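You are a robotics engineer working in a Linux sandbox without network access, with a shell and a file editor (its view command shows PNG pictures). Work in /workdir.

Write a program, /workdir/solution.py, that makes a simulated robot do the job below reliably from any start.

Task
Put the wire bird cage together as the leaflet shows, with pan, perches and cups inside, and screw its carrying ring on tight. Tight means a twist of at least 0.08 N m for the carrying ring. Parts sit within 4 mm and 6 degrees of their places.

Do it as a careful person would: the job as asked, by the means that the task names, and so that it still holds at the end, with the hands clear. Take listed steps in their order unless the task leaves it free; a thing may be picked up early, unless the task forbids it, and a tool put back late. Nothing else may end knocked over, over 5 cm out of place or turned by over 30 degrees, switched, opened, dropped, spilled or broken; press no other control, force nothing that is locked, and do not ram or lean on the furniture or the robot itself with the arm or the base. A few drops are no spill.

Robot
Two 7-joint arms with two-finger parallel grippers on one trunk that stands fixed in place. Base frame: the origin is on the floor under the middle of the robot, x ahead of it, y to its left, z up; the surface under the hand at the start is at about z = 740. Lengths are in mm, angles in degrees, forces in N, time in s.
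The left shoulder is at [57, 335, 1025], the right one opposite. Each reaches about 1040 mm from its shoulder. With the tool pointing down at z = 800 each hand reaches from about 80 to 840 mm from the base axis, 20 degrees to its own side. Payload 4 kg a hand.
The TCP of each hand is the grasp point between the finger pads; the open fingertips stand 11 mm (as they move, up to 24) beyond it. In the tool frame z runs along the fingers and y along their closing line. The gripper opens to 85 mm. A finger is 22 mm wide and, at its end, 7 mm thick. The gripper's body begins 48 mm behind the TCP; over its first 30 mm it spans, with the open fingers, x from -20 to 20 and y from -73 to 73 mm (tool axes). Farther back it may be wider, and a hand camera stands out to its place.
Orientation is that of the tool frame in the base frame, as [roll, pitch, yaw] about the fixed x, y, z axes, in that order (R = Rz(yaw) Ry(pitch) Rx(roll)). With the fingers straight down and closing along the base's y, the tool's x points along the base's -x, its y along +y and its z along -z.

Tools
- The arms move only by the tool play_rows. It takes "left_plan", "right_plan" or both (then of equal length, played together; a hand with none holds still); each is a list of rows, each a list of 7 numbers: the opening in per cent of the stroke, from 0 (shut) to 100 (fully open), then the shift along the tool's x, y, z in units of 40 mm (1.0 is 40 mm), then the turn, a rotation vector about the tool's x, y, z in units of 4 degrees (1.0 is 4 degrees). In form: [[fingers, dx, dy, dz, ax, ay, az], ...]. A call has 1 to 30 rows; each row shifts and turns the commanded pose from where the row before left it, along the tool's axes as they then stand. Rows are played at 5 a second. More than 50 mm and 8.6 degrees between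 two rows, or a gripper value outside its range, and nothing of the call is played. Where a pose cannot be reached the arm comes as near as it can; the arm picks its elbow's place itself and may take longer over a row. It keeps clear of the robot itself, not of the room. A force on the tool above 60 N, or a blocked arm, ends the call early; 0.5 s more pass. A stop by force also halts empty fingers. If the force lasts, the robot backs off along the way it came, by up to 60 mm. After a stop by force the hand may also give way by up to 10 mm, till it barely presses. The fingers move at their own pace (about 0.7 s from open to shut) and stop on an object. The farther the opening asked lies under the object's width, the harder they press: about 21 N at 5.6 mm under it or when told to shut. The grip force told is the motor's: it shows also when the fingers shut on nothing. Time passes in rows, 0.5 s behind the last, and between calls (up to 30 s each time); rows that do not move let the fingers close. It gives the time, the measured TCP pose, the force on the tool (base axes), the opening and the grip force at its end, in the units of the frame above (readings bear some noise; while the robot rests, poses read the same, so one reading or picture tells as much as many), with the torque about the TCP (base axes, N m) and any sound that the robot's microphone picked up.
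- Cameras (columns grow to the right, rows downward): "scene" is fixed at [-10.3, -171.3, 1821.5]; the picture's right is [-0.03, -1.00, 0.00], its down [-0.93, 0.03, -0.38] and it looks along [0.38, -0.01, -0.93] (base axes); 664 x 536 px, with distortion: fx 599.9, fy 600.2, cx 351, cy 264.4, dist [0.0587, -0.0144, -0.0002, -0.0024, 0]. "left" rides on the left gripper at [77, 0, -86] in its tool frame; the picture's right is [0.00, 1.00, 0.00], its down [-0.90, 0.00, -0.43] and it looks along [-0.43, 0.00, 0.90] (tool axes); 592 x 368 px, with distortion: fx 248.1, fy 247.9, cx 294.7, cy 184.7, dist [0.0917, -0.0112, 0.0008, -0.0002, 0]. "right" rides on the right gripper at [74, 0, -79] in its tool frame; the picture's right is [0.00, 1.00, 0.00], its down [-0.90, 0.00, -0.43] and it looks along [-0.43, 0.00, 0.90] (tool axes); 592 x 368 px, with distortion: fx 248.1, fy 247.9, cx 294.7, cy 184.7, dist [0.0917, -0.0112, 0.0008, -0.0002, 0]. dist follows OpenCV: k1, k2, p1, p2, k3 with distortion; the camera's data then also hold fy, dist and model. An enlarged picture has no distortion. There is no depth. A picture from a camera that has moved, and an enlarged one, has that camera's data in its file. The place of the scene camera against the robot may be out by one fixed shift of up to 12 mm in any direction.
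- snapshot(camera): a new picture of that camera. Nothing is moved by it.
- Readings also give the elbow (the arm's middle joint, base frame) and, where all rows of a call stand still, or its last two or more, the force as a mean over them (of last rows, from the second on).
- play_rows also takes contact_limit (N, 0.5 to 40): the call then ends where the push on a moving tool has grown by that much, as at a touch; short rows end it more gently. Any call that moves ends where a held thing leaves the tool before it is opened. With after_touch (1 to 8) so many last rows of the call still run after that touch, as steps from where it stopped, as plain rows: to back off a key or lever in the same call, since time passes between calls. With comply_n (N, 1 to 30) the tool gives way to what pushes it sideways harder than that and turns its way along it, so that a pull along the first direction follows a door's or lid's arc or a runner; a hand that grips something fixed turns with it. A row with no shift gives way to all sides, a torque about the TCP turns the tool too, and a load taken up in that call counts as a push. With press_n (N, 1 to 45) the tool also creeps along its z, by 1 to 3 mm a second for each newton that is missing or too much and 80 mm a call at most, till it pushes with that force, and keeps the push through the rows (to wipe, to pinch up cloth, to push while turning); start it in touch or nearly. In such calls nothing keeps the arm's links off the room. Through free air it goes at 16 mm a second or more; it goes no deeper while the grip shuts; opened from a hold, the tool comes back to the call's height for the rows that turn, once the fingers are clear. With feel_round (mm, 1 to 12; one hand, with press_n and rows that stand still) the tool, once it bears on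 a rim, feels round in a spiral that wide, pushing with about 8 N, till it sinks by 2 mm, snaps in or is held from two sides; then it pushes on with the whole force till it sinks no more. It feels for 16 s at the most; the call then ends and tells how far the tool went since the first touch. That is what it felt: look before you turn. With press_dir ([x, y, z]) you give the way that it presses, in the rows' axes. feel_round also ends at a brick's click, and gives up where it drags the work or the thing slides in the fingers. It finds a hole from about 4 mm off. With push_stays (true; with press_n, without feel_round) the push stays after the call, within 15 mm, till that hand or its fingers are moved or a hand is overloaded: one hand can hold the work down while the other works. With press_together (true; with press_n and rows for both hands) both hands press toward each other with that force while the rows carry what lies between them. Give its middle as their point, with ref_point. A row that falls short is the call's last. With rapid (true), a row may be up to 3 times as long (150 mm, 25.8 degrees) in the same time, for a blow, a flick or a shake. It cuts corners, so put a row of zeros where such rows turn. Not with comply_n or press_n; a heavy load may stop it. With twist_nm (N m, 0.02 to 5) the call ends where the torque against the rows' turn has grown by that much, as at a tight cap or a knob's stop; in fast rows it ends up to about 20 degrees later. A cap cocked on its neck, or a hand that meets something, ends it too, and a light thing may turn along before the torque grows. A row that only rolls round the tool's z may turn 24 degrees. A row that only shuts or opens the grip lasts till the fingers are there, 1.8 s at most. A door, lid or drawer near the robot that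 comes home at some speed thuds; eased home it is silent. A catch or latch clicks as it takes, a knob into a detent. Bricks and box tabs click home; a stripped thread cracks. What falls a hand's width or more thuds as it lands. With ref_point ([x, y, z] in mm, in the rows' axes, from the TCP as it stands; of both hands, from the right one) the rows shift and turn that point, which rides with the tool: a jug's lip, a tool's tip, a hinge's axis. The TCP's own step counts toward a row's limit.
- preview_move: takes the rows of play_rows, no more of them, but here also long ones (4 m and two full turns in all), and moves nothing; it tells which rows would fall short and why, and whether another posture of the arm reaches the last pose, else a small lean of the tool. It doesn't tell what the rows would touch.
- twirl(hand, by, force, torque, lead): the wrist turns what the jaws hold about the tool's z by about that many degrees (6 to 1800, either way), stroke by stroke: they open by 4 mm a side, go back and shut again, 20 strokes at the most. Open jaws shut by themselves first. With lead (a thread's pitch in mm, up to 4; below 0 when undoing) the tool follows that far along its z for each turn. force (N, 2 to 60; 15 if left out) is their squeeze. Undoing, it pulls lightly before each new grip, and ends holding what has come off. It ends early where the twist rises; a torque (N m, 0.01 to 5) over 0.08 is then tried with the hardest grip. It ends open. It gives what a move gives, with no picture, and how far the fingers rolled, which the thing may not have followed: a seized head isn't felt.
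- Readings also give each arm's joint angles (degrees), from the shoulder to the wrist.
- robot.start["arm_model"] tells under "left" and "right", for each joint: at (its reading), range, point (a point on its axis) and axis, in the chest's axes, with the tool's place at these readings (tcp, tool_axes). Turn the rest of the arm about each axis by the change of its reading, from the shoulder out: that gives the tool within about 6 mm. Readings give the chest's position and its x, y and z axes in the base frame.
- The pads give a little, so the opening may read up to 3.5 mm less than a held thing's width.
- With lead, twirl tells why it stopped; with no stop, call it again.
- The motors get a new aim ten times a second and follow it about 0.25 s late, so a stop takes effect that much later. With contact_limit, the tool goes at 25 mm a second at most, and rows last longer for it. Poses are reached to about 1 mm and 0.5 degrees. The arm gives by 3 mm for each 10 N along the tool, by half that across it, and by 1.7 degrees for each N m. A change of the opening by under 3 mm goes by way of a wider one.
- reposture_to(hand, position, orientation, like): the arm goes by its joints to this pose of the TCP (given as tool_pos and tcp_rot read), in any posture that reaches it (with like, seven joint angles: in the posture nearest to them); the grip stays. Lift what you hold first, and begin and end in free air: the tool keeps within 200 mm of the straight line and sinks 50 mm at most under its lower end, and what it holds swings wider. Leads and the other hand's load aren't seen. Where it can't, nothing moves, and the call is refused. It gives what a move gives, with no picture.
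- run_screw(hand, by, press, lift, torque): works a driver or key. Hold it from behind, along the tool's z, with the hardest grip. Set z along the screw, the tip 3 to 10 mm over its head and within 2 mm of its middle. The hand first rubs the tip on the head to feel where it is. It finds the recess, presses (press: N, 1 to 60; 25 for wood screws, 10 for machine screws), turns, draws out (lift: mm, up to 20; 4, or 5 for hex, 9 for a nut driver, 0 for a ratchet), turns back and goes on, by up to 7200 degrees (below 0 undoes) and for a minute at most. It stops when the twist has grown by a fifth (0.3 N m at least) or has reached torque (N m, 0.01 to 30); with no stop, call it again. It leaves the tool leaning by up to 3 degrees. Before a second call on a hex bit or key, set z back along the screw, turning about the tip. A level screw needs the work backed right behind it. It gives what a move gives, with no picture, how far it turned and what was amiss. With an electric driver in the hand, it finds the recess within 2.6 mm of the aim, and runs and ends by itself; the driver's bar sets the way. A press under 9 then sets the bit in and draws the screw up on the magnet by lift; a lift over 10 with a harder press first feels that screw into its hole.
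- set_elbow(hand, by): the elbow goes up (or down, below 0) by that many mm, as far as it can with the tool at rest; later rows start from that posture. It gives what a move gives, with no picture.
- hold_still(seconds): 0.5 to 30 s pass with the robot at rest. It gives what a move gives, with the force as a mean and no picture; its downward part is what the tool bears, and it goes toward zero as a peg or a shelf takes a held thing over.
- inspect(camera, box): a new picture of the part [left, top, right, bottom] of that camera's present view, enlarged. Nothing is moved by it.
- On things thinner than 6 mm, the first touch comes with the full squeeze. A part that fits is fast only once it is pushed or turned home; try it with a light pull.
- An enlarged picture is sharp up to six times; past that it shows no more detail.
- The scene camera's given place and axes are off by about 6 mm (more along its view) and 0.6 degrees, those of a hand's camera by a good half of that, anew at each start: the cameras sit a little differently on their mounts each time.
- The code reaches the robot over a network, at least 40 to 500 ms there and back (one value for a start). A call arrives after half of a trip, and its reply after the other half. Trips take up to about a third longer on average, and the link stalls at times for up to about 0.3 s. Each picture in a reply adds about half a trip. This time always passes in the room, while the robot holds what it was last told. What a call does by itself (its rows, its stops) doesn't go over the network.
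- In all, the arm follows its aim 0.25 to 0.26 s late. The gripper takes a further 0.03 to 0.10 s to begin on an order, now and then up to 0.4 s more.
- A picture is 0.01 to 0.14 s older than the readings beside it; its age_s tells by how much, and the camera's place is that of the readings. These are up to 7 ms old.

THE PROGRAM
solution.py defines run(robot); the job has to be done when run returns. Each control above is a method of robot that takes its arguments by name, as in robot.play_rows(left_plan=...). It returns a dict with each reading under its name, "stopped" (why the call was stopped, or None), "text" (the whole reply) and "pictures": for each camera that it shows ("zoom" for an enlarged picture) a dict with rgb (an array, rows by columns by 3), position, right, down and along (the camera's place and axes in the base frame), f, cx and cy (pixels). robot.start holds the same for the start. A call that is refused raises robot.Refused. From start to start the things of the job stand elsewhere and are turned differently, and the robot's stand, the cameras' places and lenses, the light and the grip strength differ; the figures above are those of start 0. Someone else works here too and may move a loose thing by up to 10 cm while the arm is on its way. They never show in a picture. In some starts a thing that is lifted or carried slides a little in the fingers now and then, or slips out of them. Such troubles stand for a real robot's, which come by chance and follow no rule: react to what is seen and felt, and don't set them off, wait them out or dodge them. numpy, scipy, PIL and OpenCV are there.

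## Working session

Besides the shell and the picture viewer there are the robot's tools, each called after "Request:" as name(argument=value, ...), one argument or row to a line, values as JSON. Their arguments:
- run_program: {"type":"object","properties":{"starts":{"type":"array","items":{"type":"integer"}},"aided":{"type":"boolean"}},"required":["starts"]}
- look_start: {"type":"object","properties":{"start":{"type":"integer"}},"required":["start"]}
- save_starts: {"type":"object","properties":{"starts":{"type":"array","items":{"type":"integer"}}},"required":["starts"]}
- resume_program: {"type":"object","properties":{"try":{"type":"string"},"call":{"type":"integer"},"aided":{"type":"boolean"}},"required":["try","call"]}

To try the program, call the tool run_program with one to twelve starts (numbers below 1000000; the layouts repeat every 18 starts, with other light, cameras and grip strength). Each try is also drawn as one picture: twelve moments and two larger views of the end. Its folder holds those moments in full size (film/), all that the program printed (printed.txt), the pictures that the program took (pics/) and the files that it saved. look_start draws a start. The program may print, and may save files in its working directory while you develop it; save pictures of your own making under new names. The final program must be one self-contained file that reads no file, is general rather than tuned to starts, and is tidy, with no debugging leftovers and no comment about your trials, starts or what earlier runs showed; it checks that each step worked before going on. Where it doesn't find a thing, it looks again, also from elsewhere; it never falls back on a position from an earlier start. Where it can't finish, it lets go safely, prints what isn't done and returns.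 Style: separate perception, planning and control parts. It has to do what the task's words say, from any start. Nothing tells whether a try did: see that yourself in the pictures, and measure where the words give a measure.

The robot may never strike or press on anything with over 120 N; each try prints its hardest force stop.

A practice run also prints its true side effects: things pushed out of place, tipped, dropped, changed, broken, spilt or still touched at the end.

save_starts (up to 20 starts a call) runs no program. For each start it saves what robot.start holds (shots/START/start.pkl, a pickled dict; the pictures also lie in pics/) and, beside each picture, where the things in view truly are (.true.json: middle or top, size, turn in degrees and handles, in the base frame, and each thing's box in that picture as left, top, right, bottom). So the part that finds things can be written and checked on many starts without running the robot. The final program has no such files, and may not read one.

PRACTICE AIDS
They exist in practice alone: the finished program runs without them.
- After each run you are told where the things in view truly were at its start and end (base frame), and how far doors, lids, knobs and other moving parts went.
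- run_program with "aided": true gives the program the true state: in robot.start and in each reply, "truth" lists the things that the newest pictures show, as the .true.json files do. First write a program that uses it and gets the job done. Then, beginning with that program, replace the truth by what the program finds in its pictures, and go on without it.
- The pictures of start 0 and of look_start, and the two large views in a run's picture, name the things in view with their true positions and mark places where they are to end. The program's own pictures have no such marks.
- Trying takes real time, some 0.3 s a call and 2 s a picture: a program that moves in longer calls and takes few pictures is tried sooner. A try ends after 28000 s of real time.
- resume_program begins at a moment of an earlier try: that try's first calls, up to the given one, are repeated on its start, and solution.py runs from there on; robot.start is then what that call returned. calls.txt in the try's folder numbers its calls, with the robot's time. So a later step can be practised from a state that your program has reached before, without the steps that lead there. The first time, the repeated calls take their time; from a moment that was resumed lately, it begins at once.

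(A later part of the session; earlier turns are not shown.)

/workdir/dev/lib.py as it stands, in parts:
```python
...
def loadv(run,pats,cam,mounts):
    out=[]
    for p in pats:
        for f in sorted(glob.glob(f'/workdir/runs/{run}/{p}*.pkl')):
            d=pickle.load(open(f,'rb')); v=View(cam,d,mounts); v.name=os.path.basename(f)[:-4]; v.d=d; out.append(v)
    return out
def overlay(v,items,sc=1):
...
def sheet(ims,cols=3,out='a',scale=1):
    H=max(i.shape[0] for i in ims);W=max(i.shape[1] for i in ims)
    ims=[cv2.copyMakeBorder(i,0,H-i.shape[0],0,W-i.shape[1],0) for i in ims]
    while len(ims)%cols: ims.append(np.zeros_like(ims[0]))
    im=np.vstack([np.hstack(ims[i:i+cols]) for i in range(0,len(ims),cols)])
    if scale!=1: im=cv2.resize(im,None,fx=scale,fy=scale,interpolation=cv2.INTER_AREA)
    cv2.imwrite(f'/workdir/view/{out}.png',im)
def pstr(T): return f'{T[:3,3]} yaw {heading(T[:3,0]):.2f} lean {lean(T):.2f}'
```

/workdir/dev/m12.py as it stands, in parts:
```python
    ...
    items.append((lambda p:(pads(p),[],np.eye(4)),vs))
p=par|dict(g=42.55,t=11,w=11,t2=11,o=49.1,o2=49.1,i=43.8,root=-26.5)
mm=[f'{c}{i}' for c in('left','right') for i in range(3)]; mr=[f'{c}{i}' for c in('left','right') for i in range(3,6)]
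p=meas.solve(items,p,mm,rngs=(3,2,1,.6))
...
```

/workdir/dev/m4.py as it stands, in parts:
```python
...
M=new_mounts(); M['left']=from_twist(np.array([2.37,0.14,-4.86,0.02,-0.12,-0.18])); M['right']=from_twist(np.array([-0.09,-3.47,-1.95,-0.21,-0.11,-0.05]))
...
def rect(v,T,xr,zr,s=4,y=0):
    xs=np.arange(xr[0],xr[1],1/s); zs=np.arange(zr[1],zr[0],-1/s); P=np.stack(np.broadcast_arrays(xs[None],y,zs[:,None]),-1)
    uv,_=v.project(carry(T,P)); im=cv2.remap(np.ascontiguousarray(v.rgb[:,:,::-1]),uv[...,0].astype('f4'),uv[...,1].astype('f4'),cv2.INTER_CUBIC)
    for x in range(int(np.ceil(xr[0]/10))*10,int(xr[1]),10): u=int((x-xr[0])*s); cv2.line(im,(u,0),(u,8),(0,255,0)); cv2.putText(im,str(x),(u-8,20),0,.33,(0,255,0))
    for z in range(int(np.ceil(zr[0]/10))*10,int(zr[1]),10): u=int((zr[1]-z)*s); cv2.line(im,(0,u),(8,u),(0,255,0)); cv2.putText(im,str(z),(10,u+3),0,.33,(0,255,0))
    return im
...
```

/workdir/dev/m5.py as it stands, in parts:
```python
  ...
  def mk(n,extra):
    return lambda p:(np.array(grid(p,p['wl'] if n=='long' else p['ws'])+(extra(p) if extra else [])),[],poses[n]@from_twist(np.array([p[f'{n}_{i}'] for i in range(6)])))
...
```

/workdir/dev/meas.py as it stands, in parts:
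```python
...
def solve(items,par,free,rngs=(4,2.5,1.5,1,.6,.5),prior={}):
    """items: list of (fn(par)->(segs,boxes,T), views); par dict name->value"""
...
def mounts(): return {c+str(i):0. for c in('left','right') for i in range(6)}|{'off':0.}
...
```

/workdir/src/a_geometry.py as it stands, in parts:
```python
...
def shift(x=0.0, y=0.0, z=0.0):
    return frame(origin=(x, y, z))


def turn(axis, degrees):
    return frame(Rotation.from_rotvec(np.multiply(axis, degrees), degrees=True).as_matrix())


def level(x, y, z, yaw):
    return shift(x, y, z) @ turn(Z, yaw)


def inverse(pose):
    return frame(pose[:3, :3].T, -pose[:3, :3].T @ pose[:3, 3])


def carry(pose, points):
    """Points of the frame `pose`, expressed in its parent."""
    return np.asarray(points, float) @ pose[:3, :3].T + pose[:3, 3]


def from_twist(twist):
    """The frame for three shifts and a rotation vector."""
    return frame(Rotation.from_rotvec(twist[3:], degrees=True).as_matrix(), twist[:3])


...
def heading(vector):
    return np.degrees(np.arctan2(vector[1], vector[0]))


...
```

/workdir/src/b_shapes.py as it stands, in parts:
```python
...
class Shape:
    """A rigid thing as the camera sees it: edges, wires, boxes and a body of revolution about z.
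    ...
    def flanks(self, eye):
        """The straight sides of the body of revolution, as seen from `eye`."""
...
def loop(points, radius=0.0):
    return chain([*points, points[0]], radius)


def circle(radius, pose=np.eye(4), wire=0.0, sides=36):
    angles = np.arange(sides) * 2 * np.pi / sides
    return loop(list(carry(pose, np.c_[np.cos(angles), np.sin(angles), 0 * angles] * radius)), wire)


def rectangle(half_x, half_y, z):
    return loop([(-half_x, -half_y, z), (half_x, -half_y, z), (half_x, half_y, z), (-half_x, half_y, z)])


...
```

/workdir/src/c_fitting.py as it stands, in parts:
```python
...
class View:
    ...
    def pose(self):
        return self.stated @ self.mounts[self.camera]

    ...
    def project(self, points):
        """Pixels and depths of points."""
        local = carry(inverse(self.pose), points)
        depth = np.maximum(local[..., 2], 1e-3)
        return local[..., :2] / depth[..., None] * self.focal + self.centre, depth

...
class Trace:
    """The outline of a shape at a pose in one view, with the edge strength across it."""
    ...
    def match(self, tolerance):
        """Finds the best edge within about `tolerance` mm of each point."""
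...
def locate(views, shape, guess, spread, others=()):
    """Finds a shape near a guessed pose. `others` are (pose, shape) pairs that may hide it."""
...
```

View /workdir/view/a.png

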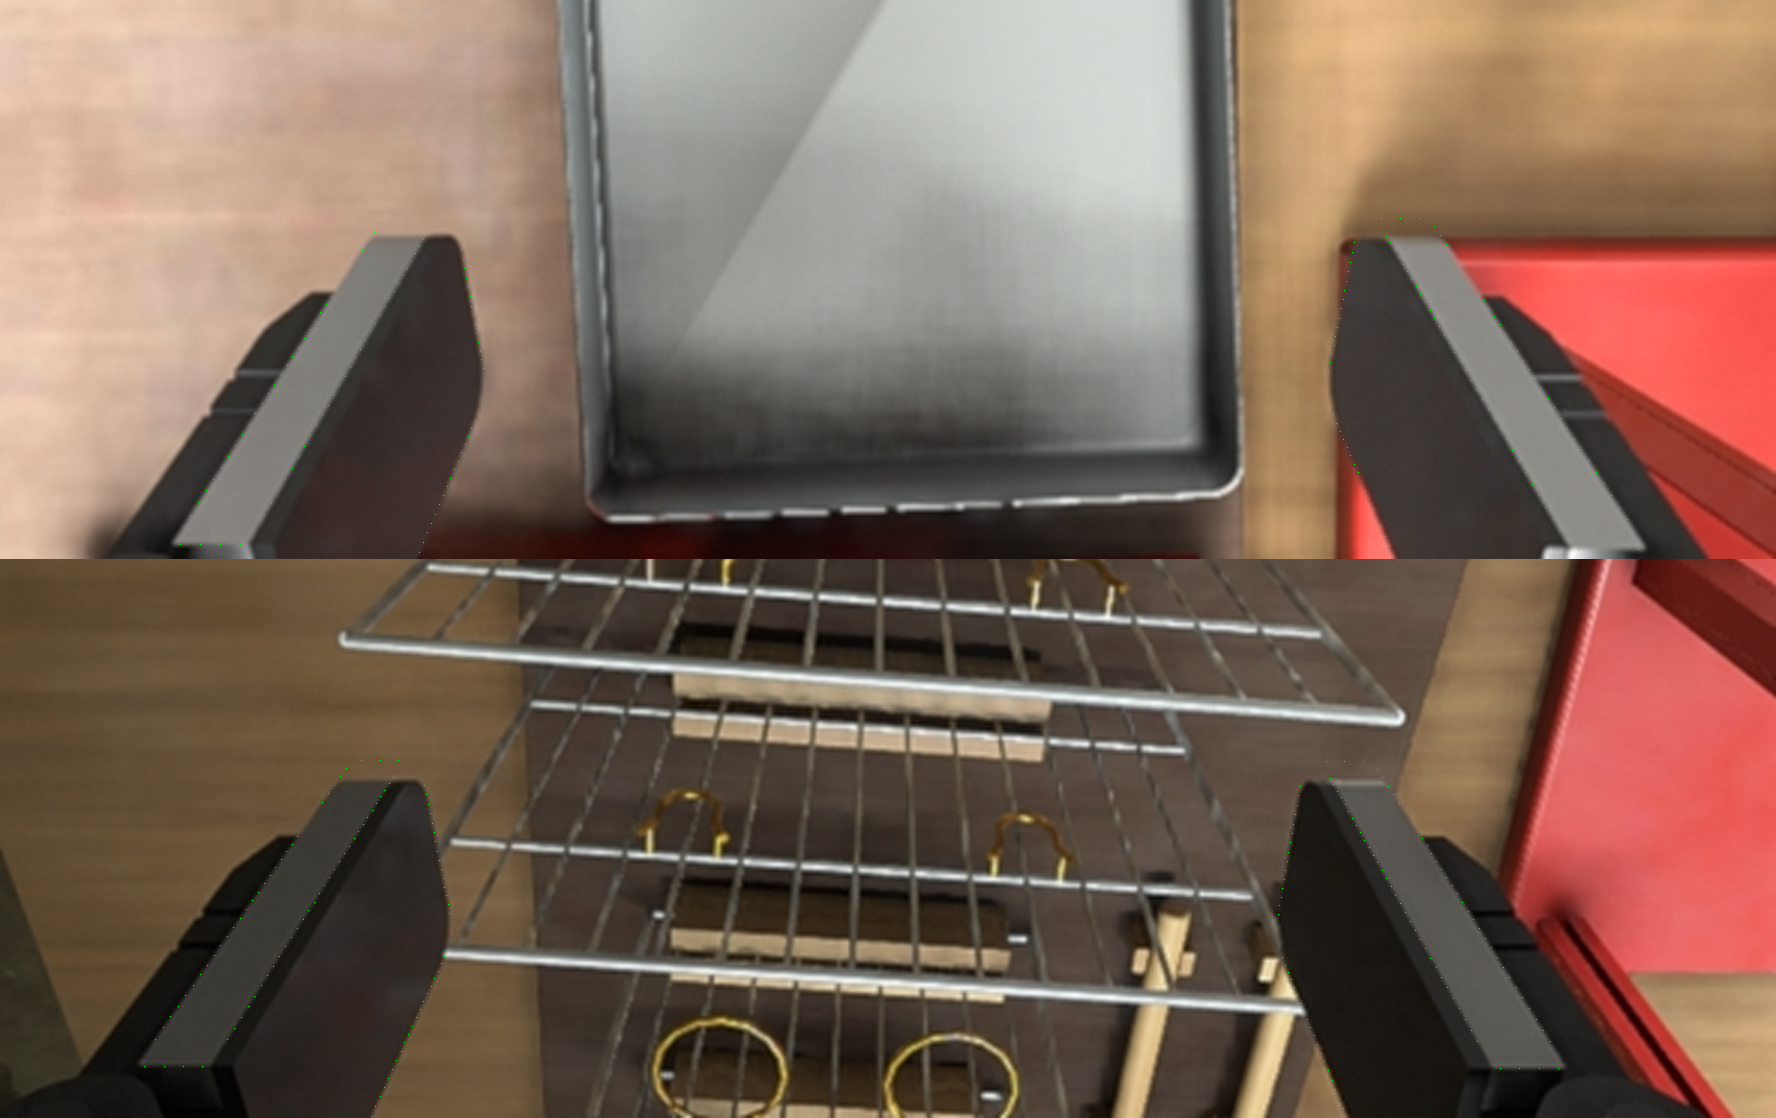

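```bash
cd /workdir && sed -i 's/t2=11,o=49.1/t2=9.3,o=49.1/' dev/m12.py && cd dev && python3 m12.py | tail -2 && cat > m13.py <<'E'
from m5 import *
ML=[2.55,0.11,-2.17,0.03,-0.15,-0.08]; MR=[-0.55,-2.9,0.41,-0.12,-0.07,-0.12]
M['left']=from_twist(np.array(ML)); M['right']=from_twist(np.array(MR))
par=meas.mounts()|{'off':-.5}|{f'left{i}':v for i,v in enumerate(ML)}|{f'right{i}':v for i,v in enumerate(MR)}
def cup(p):
    prof=[(p['r0'],0),(p['r1'],p['z1']),(p['r2'],p['zb']),(p['R'],p['zb']),(p['R'],p['H'])]
    return Shape(circle(p['R'],shift(z=p['H']))+circle(p['ri'],shift(z=p['H']))+circle(p['R'],shift(z=p['zb']))+circle(p['r0']),profile=prof)
def ring(p):
    return Shape(circle(p['R'],shift(z=p['zn']))+circle(p['R'])+circle(p['LR'],shift(z=p['lz'])@turn(X,90),p['w']),profile=[(p['R'],0),(p['R'],p['zn']),(5,p['zc'])])
def rrect(hx,hy,r,z,w):
    pts=[(sx*(hx-r)+r*np.cos(a),sy*(hy-r)+r*np.sin(a),z) for k,(sx,sy) in enumerate([(1,1),(-1,1),(-1,-1),(1,-1)]) for a in np.radians(90*k+np.array([0,30,60,90]))]
    return loop(pts,w)
def pan(p): return Shape(rrect(p['L'],p['W'],p['r'],18,0))
def shape_solve(mk,p,free,groups,rngs):
    "groups: list of (pose, views, posefree spread)"
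    for rng in rngs:
        obs=[]
        for k,(T,vs,sp) in enumerate(groups):
            for v in vs:
                t=Trace(v,mk(p),T); t.match(rng); obs.append((k,t))
        def resid(q,Ts):
            out=[]; S=mk(q)
            for k,t in obs:
                eye=carry(inverse(Ts[k]),t.view.eye); L=np.vstack([S.lines,S.flanks(eye)])
                if not hasattr(t,'idx'):
                    d=L[:,3:6]-L[:,:3]; f=np.clip(((t.points[:,None]-L[:,:3])*d).sum(-1)/(d*d).sum(-1),0,1); dist=np.linalg.norm(L[:,:3]+f[...,None]*d-t.points[:,None],axis=-1); t.idx=dist.argmin(1); t.f=f[np.arange(len(f)),t.idx]
                P=L[t.idx,:3]+(L[t.idx,3:6]-L[t.idx,:3])*t.f[:,None]
                out.append((((t.view.project(carry(Ts[k],P))[0]-t.found)*t.across).sum(1)/t.scale)*(t.trust>0))
            return np.concatenate(out)
        n=len(free); x0=np.r_[[p[k] for k in free],np.zeros(6*len(groups))]
        def f(x): return resid(dict(p,**dict(zip(free,x))),[g[0]@from_twist(x[n+6*k:n+6*k+6]) for k,g in enumerate(groups)])
        r0=f(x0); J=np.array([(f(x0+1e-3*e)-r0)/1e-3 for e in np.eye(len(x0))]).T; d=np.zeros(len(x0))
        pr=np.diag(np.r_[np.full(n,.01),np.concatenate([(.3/np.array(g[2]))**2 for g in groups])])
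        for it in range(15):
            e=r0+J@d; w=1/(1+(e/(rng/3))**2); d=-np.linalg.solve(J.T@(J*w[:,None])+pr,J.T@(w*r0))
        x=x0+d; p=dict(p,**dict(zip(free,x))); groups=[(g[0]@from_twist(x[n+6*k:n+6*k+6]),g[1],g[2]) for k,g in enumerate(groups)]
    print({k:round(float(p[k]),2) for k in free},'med',np.median(abs(e)).round(3),[pstr(g[0]) for g in groups]); return p,groups
if __name__=='__main__':
    ims=[]
    pc=dict(r0=10,r1=14.3,z1=8,r2=15,zb=15.5,R=18.5,H=32,ri=16.3)
    v1=loadv('005_start16',['027','030'],'right',M); v2=loadv('005_start16',['028','031'],'right',M)
    T1=locate(v1,cup(pc),level(316,-656,740,0),(2,2,2,.1,.1,.01)); print(pstr(T1.pose),T1.quality)
    best=None
    for yaw in (-107,-17,73,163):
        f=locate(v2,cup(pc),level(264,-584,757,yaw)@turn(Y,64)@shift(z=-16),(2,2,2,5,5,.01)); print(yaw,pstr(f.pose),f.quality,heading(f.pose[:3,2]))
        if best is None or f.quality>best.quality: best=f
    g=[(T1.pose,v1,(2,2,2,.01,.01,.01)),(best.pose,v2,(2,2,2,2,2,.01))]
    pc,g=shape_solve(cup,pc,['r0','r1','r2','zb','R','ri'],g,(1.5,1,.6,.4)); pc,g=shape_solve(cup,pc,['r0','r1','r2','zb','R','ri','H','z1'],g,(.5,.4))
    ims+=[overlay(v,[(cup(pc),T)]) for T,vs,_ in g for v in vs]
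    pr=dict(R=12,zn=11.5,zc=15,LR=16.7,lz=30.5,w=1.8)
    v3=loadv('005_start16',['021','023','025'],'right',M)
    T=locate(v3,ring(pr),level(494,-698,740,-4),(2,2,2,.1,.1,3)); print(pstr(T.pose),T.quality)
    pr,g=shape_solve(ring,pr,['R','zn','LR','lz'],[(T.pose,v3,(2,2,2,.01,.01,2))],(1.5,1,.6,.4))
    ims+=[overlay(v,[(ring(pr),g[0][0])]) for v in v3]
    pp=dict(L=90.5,W=60.5,r=7)
    v4=loadv('005_start16',['033','034','036','037'],'right',M)
    T=locate(v4,pan(pp),level(328,-378,749,-177),(2,2,2,.1,.1,1)); print(pstr(T.pose),T.quality)
    pp,g=shape_solve(pan,pp,['L','W','r'],[(T.pose,v4,(2,2,2,.01,.01,2))],(1.5,1,.6,.4))
    ims+=[overlay(v,[(pan(pp),g[0][0])]) for v in v4]
    sheet(ims,3,'a')
E
python3 m13.py
```

```text
033:0.03 036:0.02 013:0.02 017:0.02 041:0.02 043:0.02 046:0.02 052:0.03 055:0.02 {'left0': 2.46, 'left1': -0.36, 'left2': -2.36, 'right0': -0.43, 'right1': -3.49, 'right2': 0.26, 't2': 8.78, 'o': 49.66, 'i': 44.64, 'root': -25.58, 'o2': 49.81, 'w': 10.47}
033:0.02 036:0.02 013:0.02 017:0.02 041:0.02 043:0.02 046:0.02 052:0.02 055:0.02 {'left0': 2.77, 'left1': 0.14, 'left2': -2.18, 'right0': -0.69, 'right1': -2.84, 'right2': 0.41, 'left3': 0.06, 'left4': -0.21, 'left5': 0.0, 'right3': -0.08, 'right4': -0.03, 'right5': -0.16, 't2': 7.57, 'o': 49.01, 'i': 44.03, 'root': -26.41, 'o2': 49.13, 'w': 10.92}
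[ 316.2  -657.23  738.63] yaw 0.00 lean 0.04 0.6955922865013774
-107 [ 267.91 -571.06  749.4 ] yaw -107.01 lean 65.10 0.19821605550049554 -106.57495448193806
-17 [ 252.24 -579.79  750.63] yaw -17.19 lean 68.59 0.2355864811133201 -15.109831060694109
73 [ 260.86 -595.08  750.75] yaw 72.81 lean 66.41 0.3078579117330463 77.09362755214015
163 [ 278.66 -583.46  749.86] yaw 162.94 lean 65.14 0.7063492063492064 179.41651441406805
{'r0': 10.81, 'r1': 14.65, 'r2': 14.69, 'zb': 16.2, 'R': 18.42, 'ri': 16.08} med 0.105 ['[ 316.23 -657.15  738.48] yaw -0.00 lean 0.05', '[ 278.48 -583.53  749.79] yaw 163.14 lean 64.76']
{'r0': 10.83, 'r1': 14.65, 'r2': 14.74, 'zb': 16.22, 'R': 18.44, 'ri': 16.02, 'H': 32.02, 'z1': 8.02} med 0.101 ['[ 316.27 -657.18  738.45] yaw -0.00 lean 0.05', '[ 278.48 -583.53  749.76] yaw 163.16 lean 64.73']
[ 493.99 -697.97  740.32] yaw -5.18 lean 0.12 0.8031704095112285
{'R': 11.95, 'zn': 11.92, 'LR': 15.97, 'lz': 30.93} med 0.097 ['[ 493.58 -697.82  740.34] yaw -4.39 lean 0.11']
[ 327.96 -378.46  748.31] yaw -177.47 lean 0.17 0.8611713665943601
{'L': 90.43, 'W': 59.84, 'r': 4.7} med 0.107 ['[ 327.93 -377.98  748.47] yaw -177.40 lean 0.17']
```

View /workdir/view/a.png

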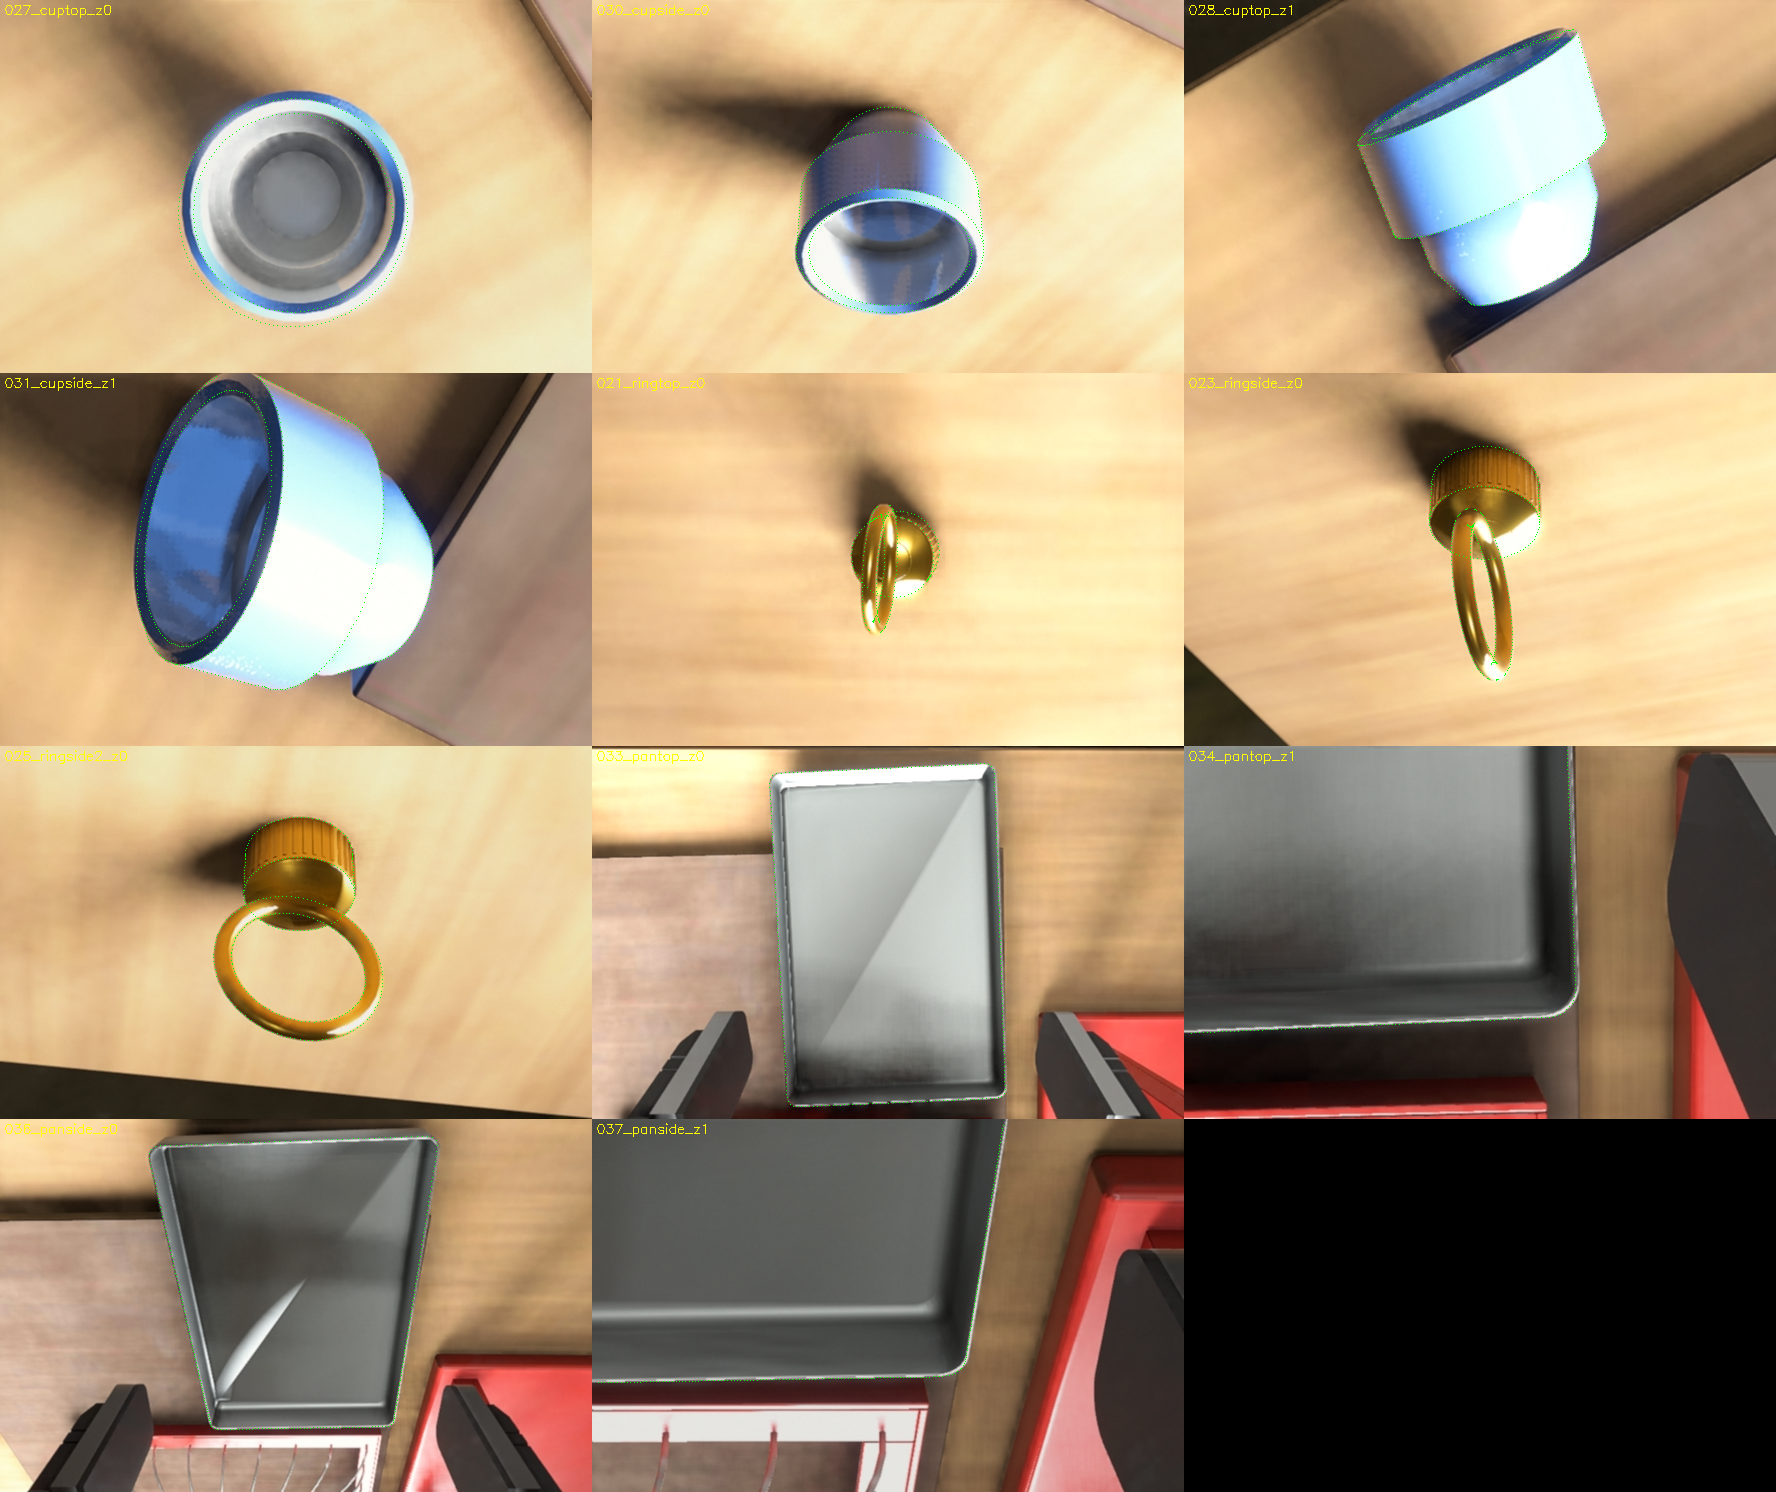

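```bash
cd /workdir/dev && cat > m14.py <<'E'
from m13 import *
P.update(rf=1.3,rb=.85,rr=1.05,pitch=13.43,z1=28.9,z2=99.8,ws=65,wl=95.1,zb=1.3,zt=138.6)
vs=loadv('007_start16',['041'],'left',M)+loadv('005_start16',['041','039','049'],'left',M)
L=loop([(-65,0,1.3),(65,0,1.3),(65,0,138.6),(-65,0,138.6)],1.3)+[(k*13.43,0,4,k*13.43,0,136,.85) for k in range(-4,5)]
f=locate(vs,Shape(L),level(317,177,749,-94.6)@turn(X,-4.3),(1.5,1.5,.5,.7,.2,.5)); print(pstr(f.pose),f.quality)
ims=[rect(vs[0],f.pose,(-72,72),(-4,144),4)]
def door(p):
    a=np.radians(np.arange(0,181,15))
    return Shape(loop([(p['w'],p['y'],p['z0'])]+[(p['w']*np.cos(t),p['y'],p['zc']+p['h']*np.sin(t)) for t in a]+[(-p['w'],p['y'],p['z0'])],1.4))
p,g=shape_solve(door,dict(w=33,y=-1,z0=29,zc=80,h=33),['w','y','z0','zc','h'],[(f.pose,vs,(.001,)*6)],(4,3,2,1,.6))
ims.append(overlay(vs[0],[(door(p),f.pose)],1.6))
def roof(p):
    L=rectangle(p['L'],p['W'],p['t'])+rectangle(p['L']-p['fw'],p['W']-p['fw'],p['t'])+rectangle(p['L'],p['W'],0)
    L+=circle(p['hr'],shift(z=p['hz']))+circle(p['cr'],shift(z=p['cz']))+[(0,0,p['hz']+1,0,0,83,3)]
    L+=[(*l[:6],.9) for l in rectangle(p['wx'],p['wy'],p['wz'])]
    return Shape(L,[box((-110.8,110.8),(-80.8,-67),(0,p['t'])),box((-110.8,110.8),(80.8,67),(0,p['t'])),box((-110.8,-97),(-80.8,80.8),(0,p['t'])),box((110.8,97),(-80.8,80.8),(0,p['t']))],[(p['cr'],p['cz']-4),(p['cr'],p['cz']),(p['hr'],p['cz']),(p['hr'],p['hz'])])
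vr=loadv('005_start16',['013','014','015','017','018','019'],'right',M)
q=dict(L=111,W=81,t=9.5,fw=14.2,hr=12.5,hz=75.5,cr=17,cz=57.5,wx=74.5,wy=52.3,wz=42)
f=locate(vr,roof(q),level(519,-426,749,-89),(1,1,1,.1,.1,.5)); print(pstr(f.pose),f.quality)
q,g=shape_solve(roof,q,['L','W','t','fw','hr','hz','cr','cz','wx','wy','wz'],[(f.pose,vr,(2,2,2,.1,.1,1))],(1.5,1,.6,.4))
ims+=[overlay(v,[(roof(q),g[0][0])],1.6) for v in (vr[0],vr[3],vr[4],vr[5])]
sheet(ims,2,'a')
E
python3 m14.py
```

```text
[318.96 176.43 749.19] yaw -94.66 lean 3.92 0.7006457564575646
{'w': 33.36, 'y': 0.17, 'z0': 30.73, 'zc': 78.98, 'h': 35.01} med 0.247 ['[318.96 176.43 749.19] yaw -94.66 lean 3.92']
[ 519.19 -425.87  749.25] yaw -88.61 lean 0.07 0.810300703774792
{'L': 110.88, 'W': 80.89, 't': 9.67, 'fw': 14.06, 'hr': 12.5, 'hz': 75.95, 'cr': 16.95, 'cz': 57.76, 'wx': 73.76, 'wy': 51.73, 'wz': 42.09} med 0.108 ['[ 519.14 -425.83  749.15] yaw -88.57 lean 0.09']
```

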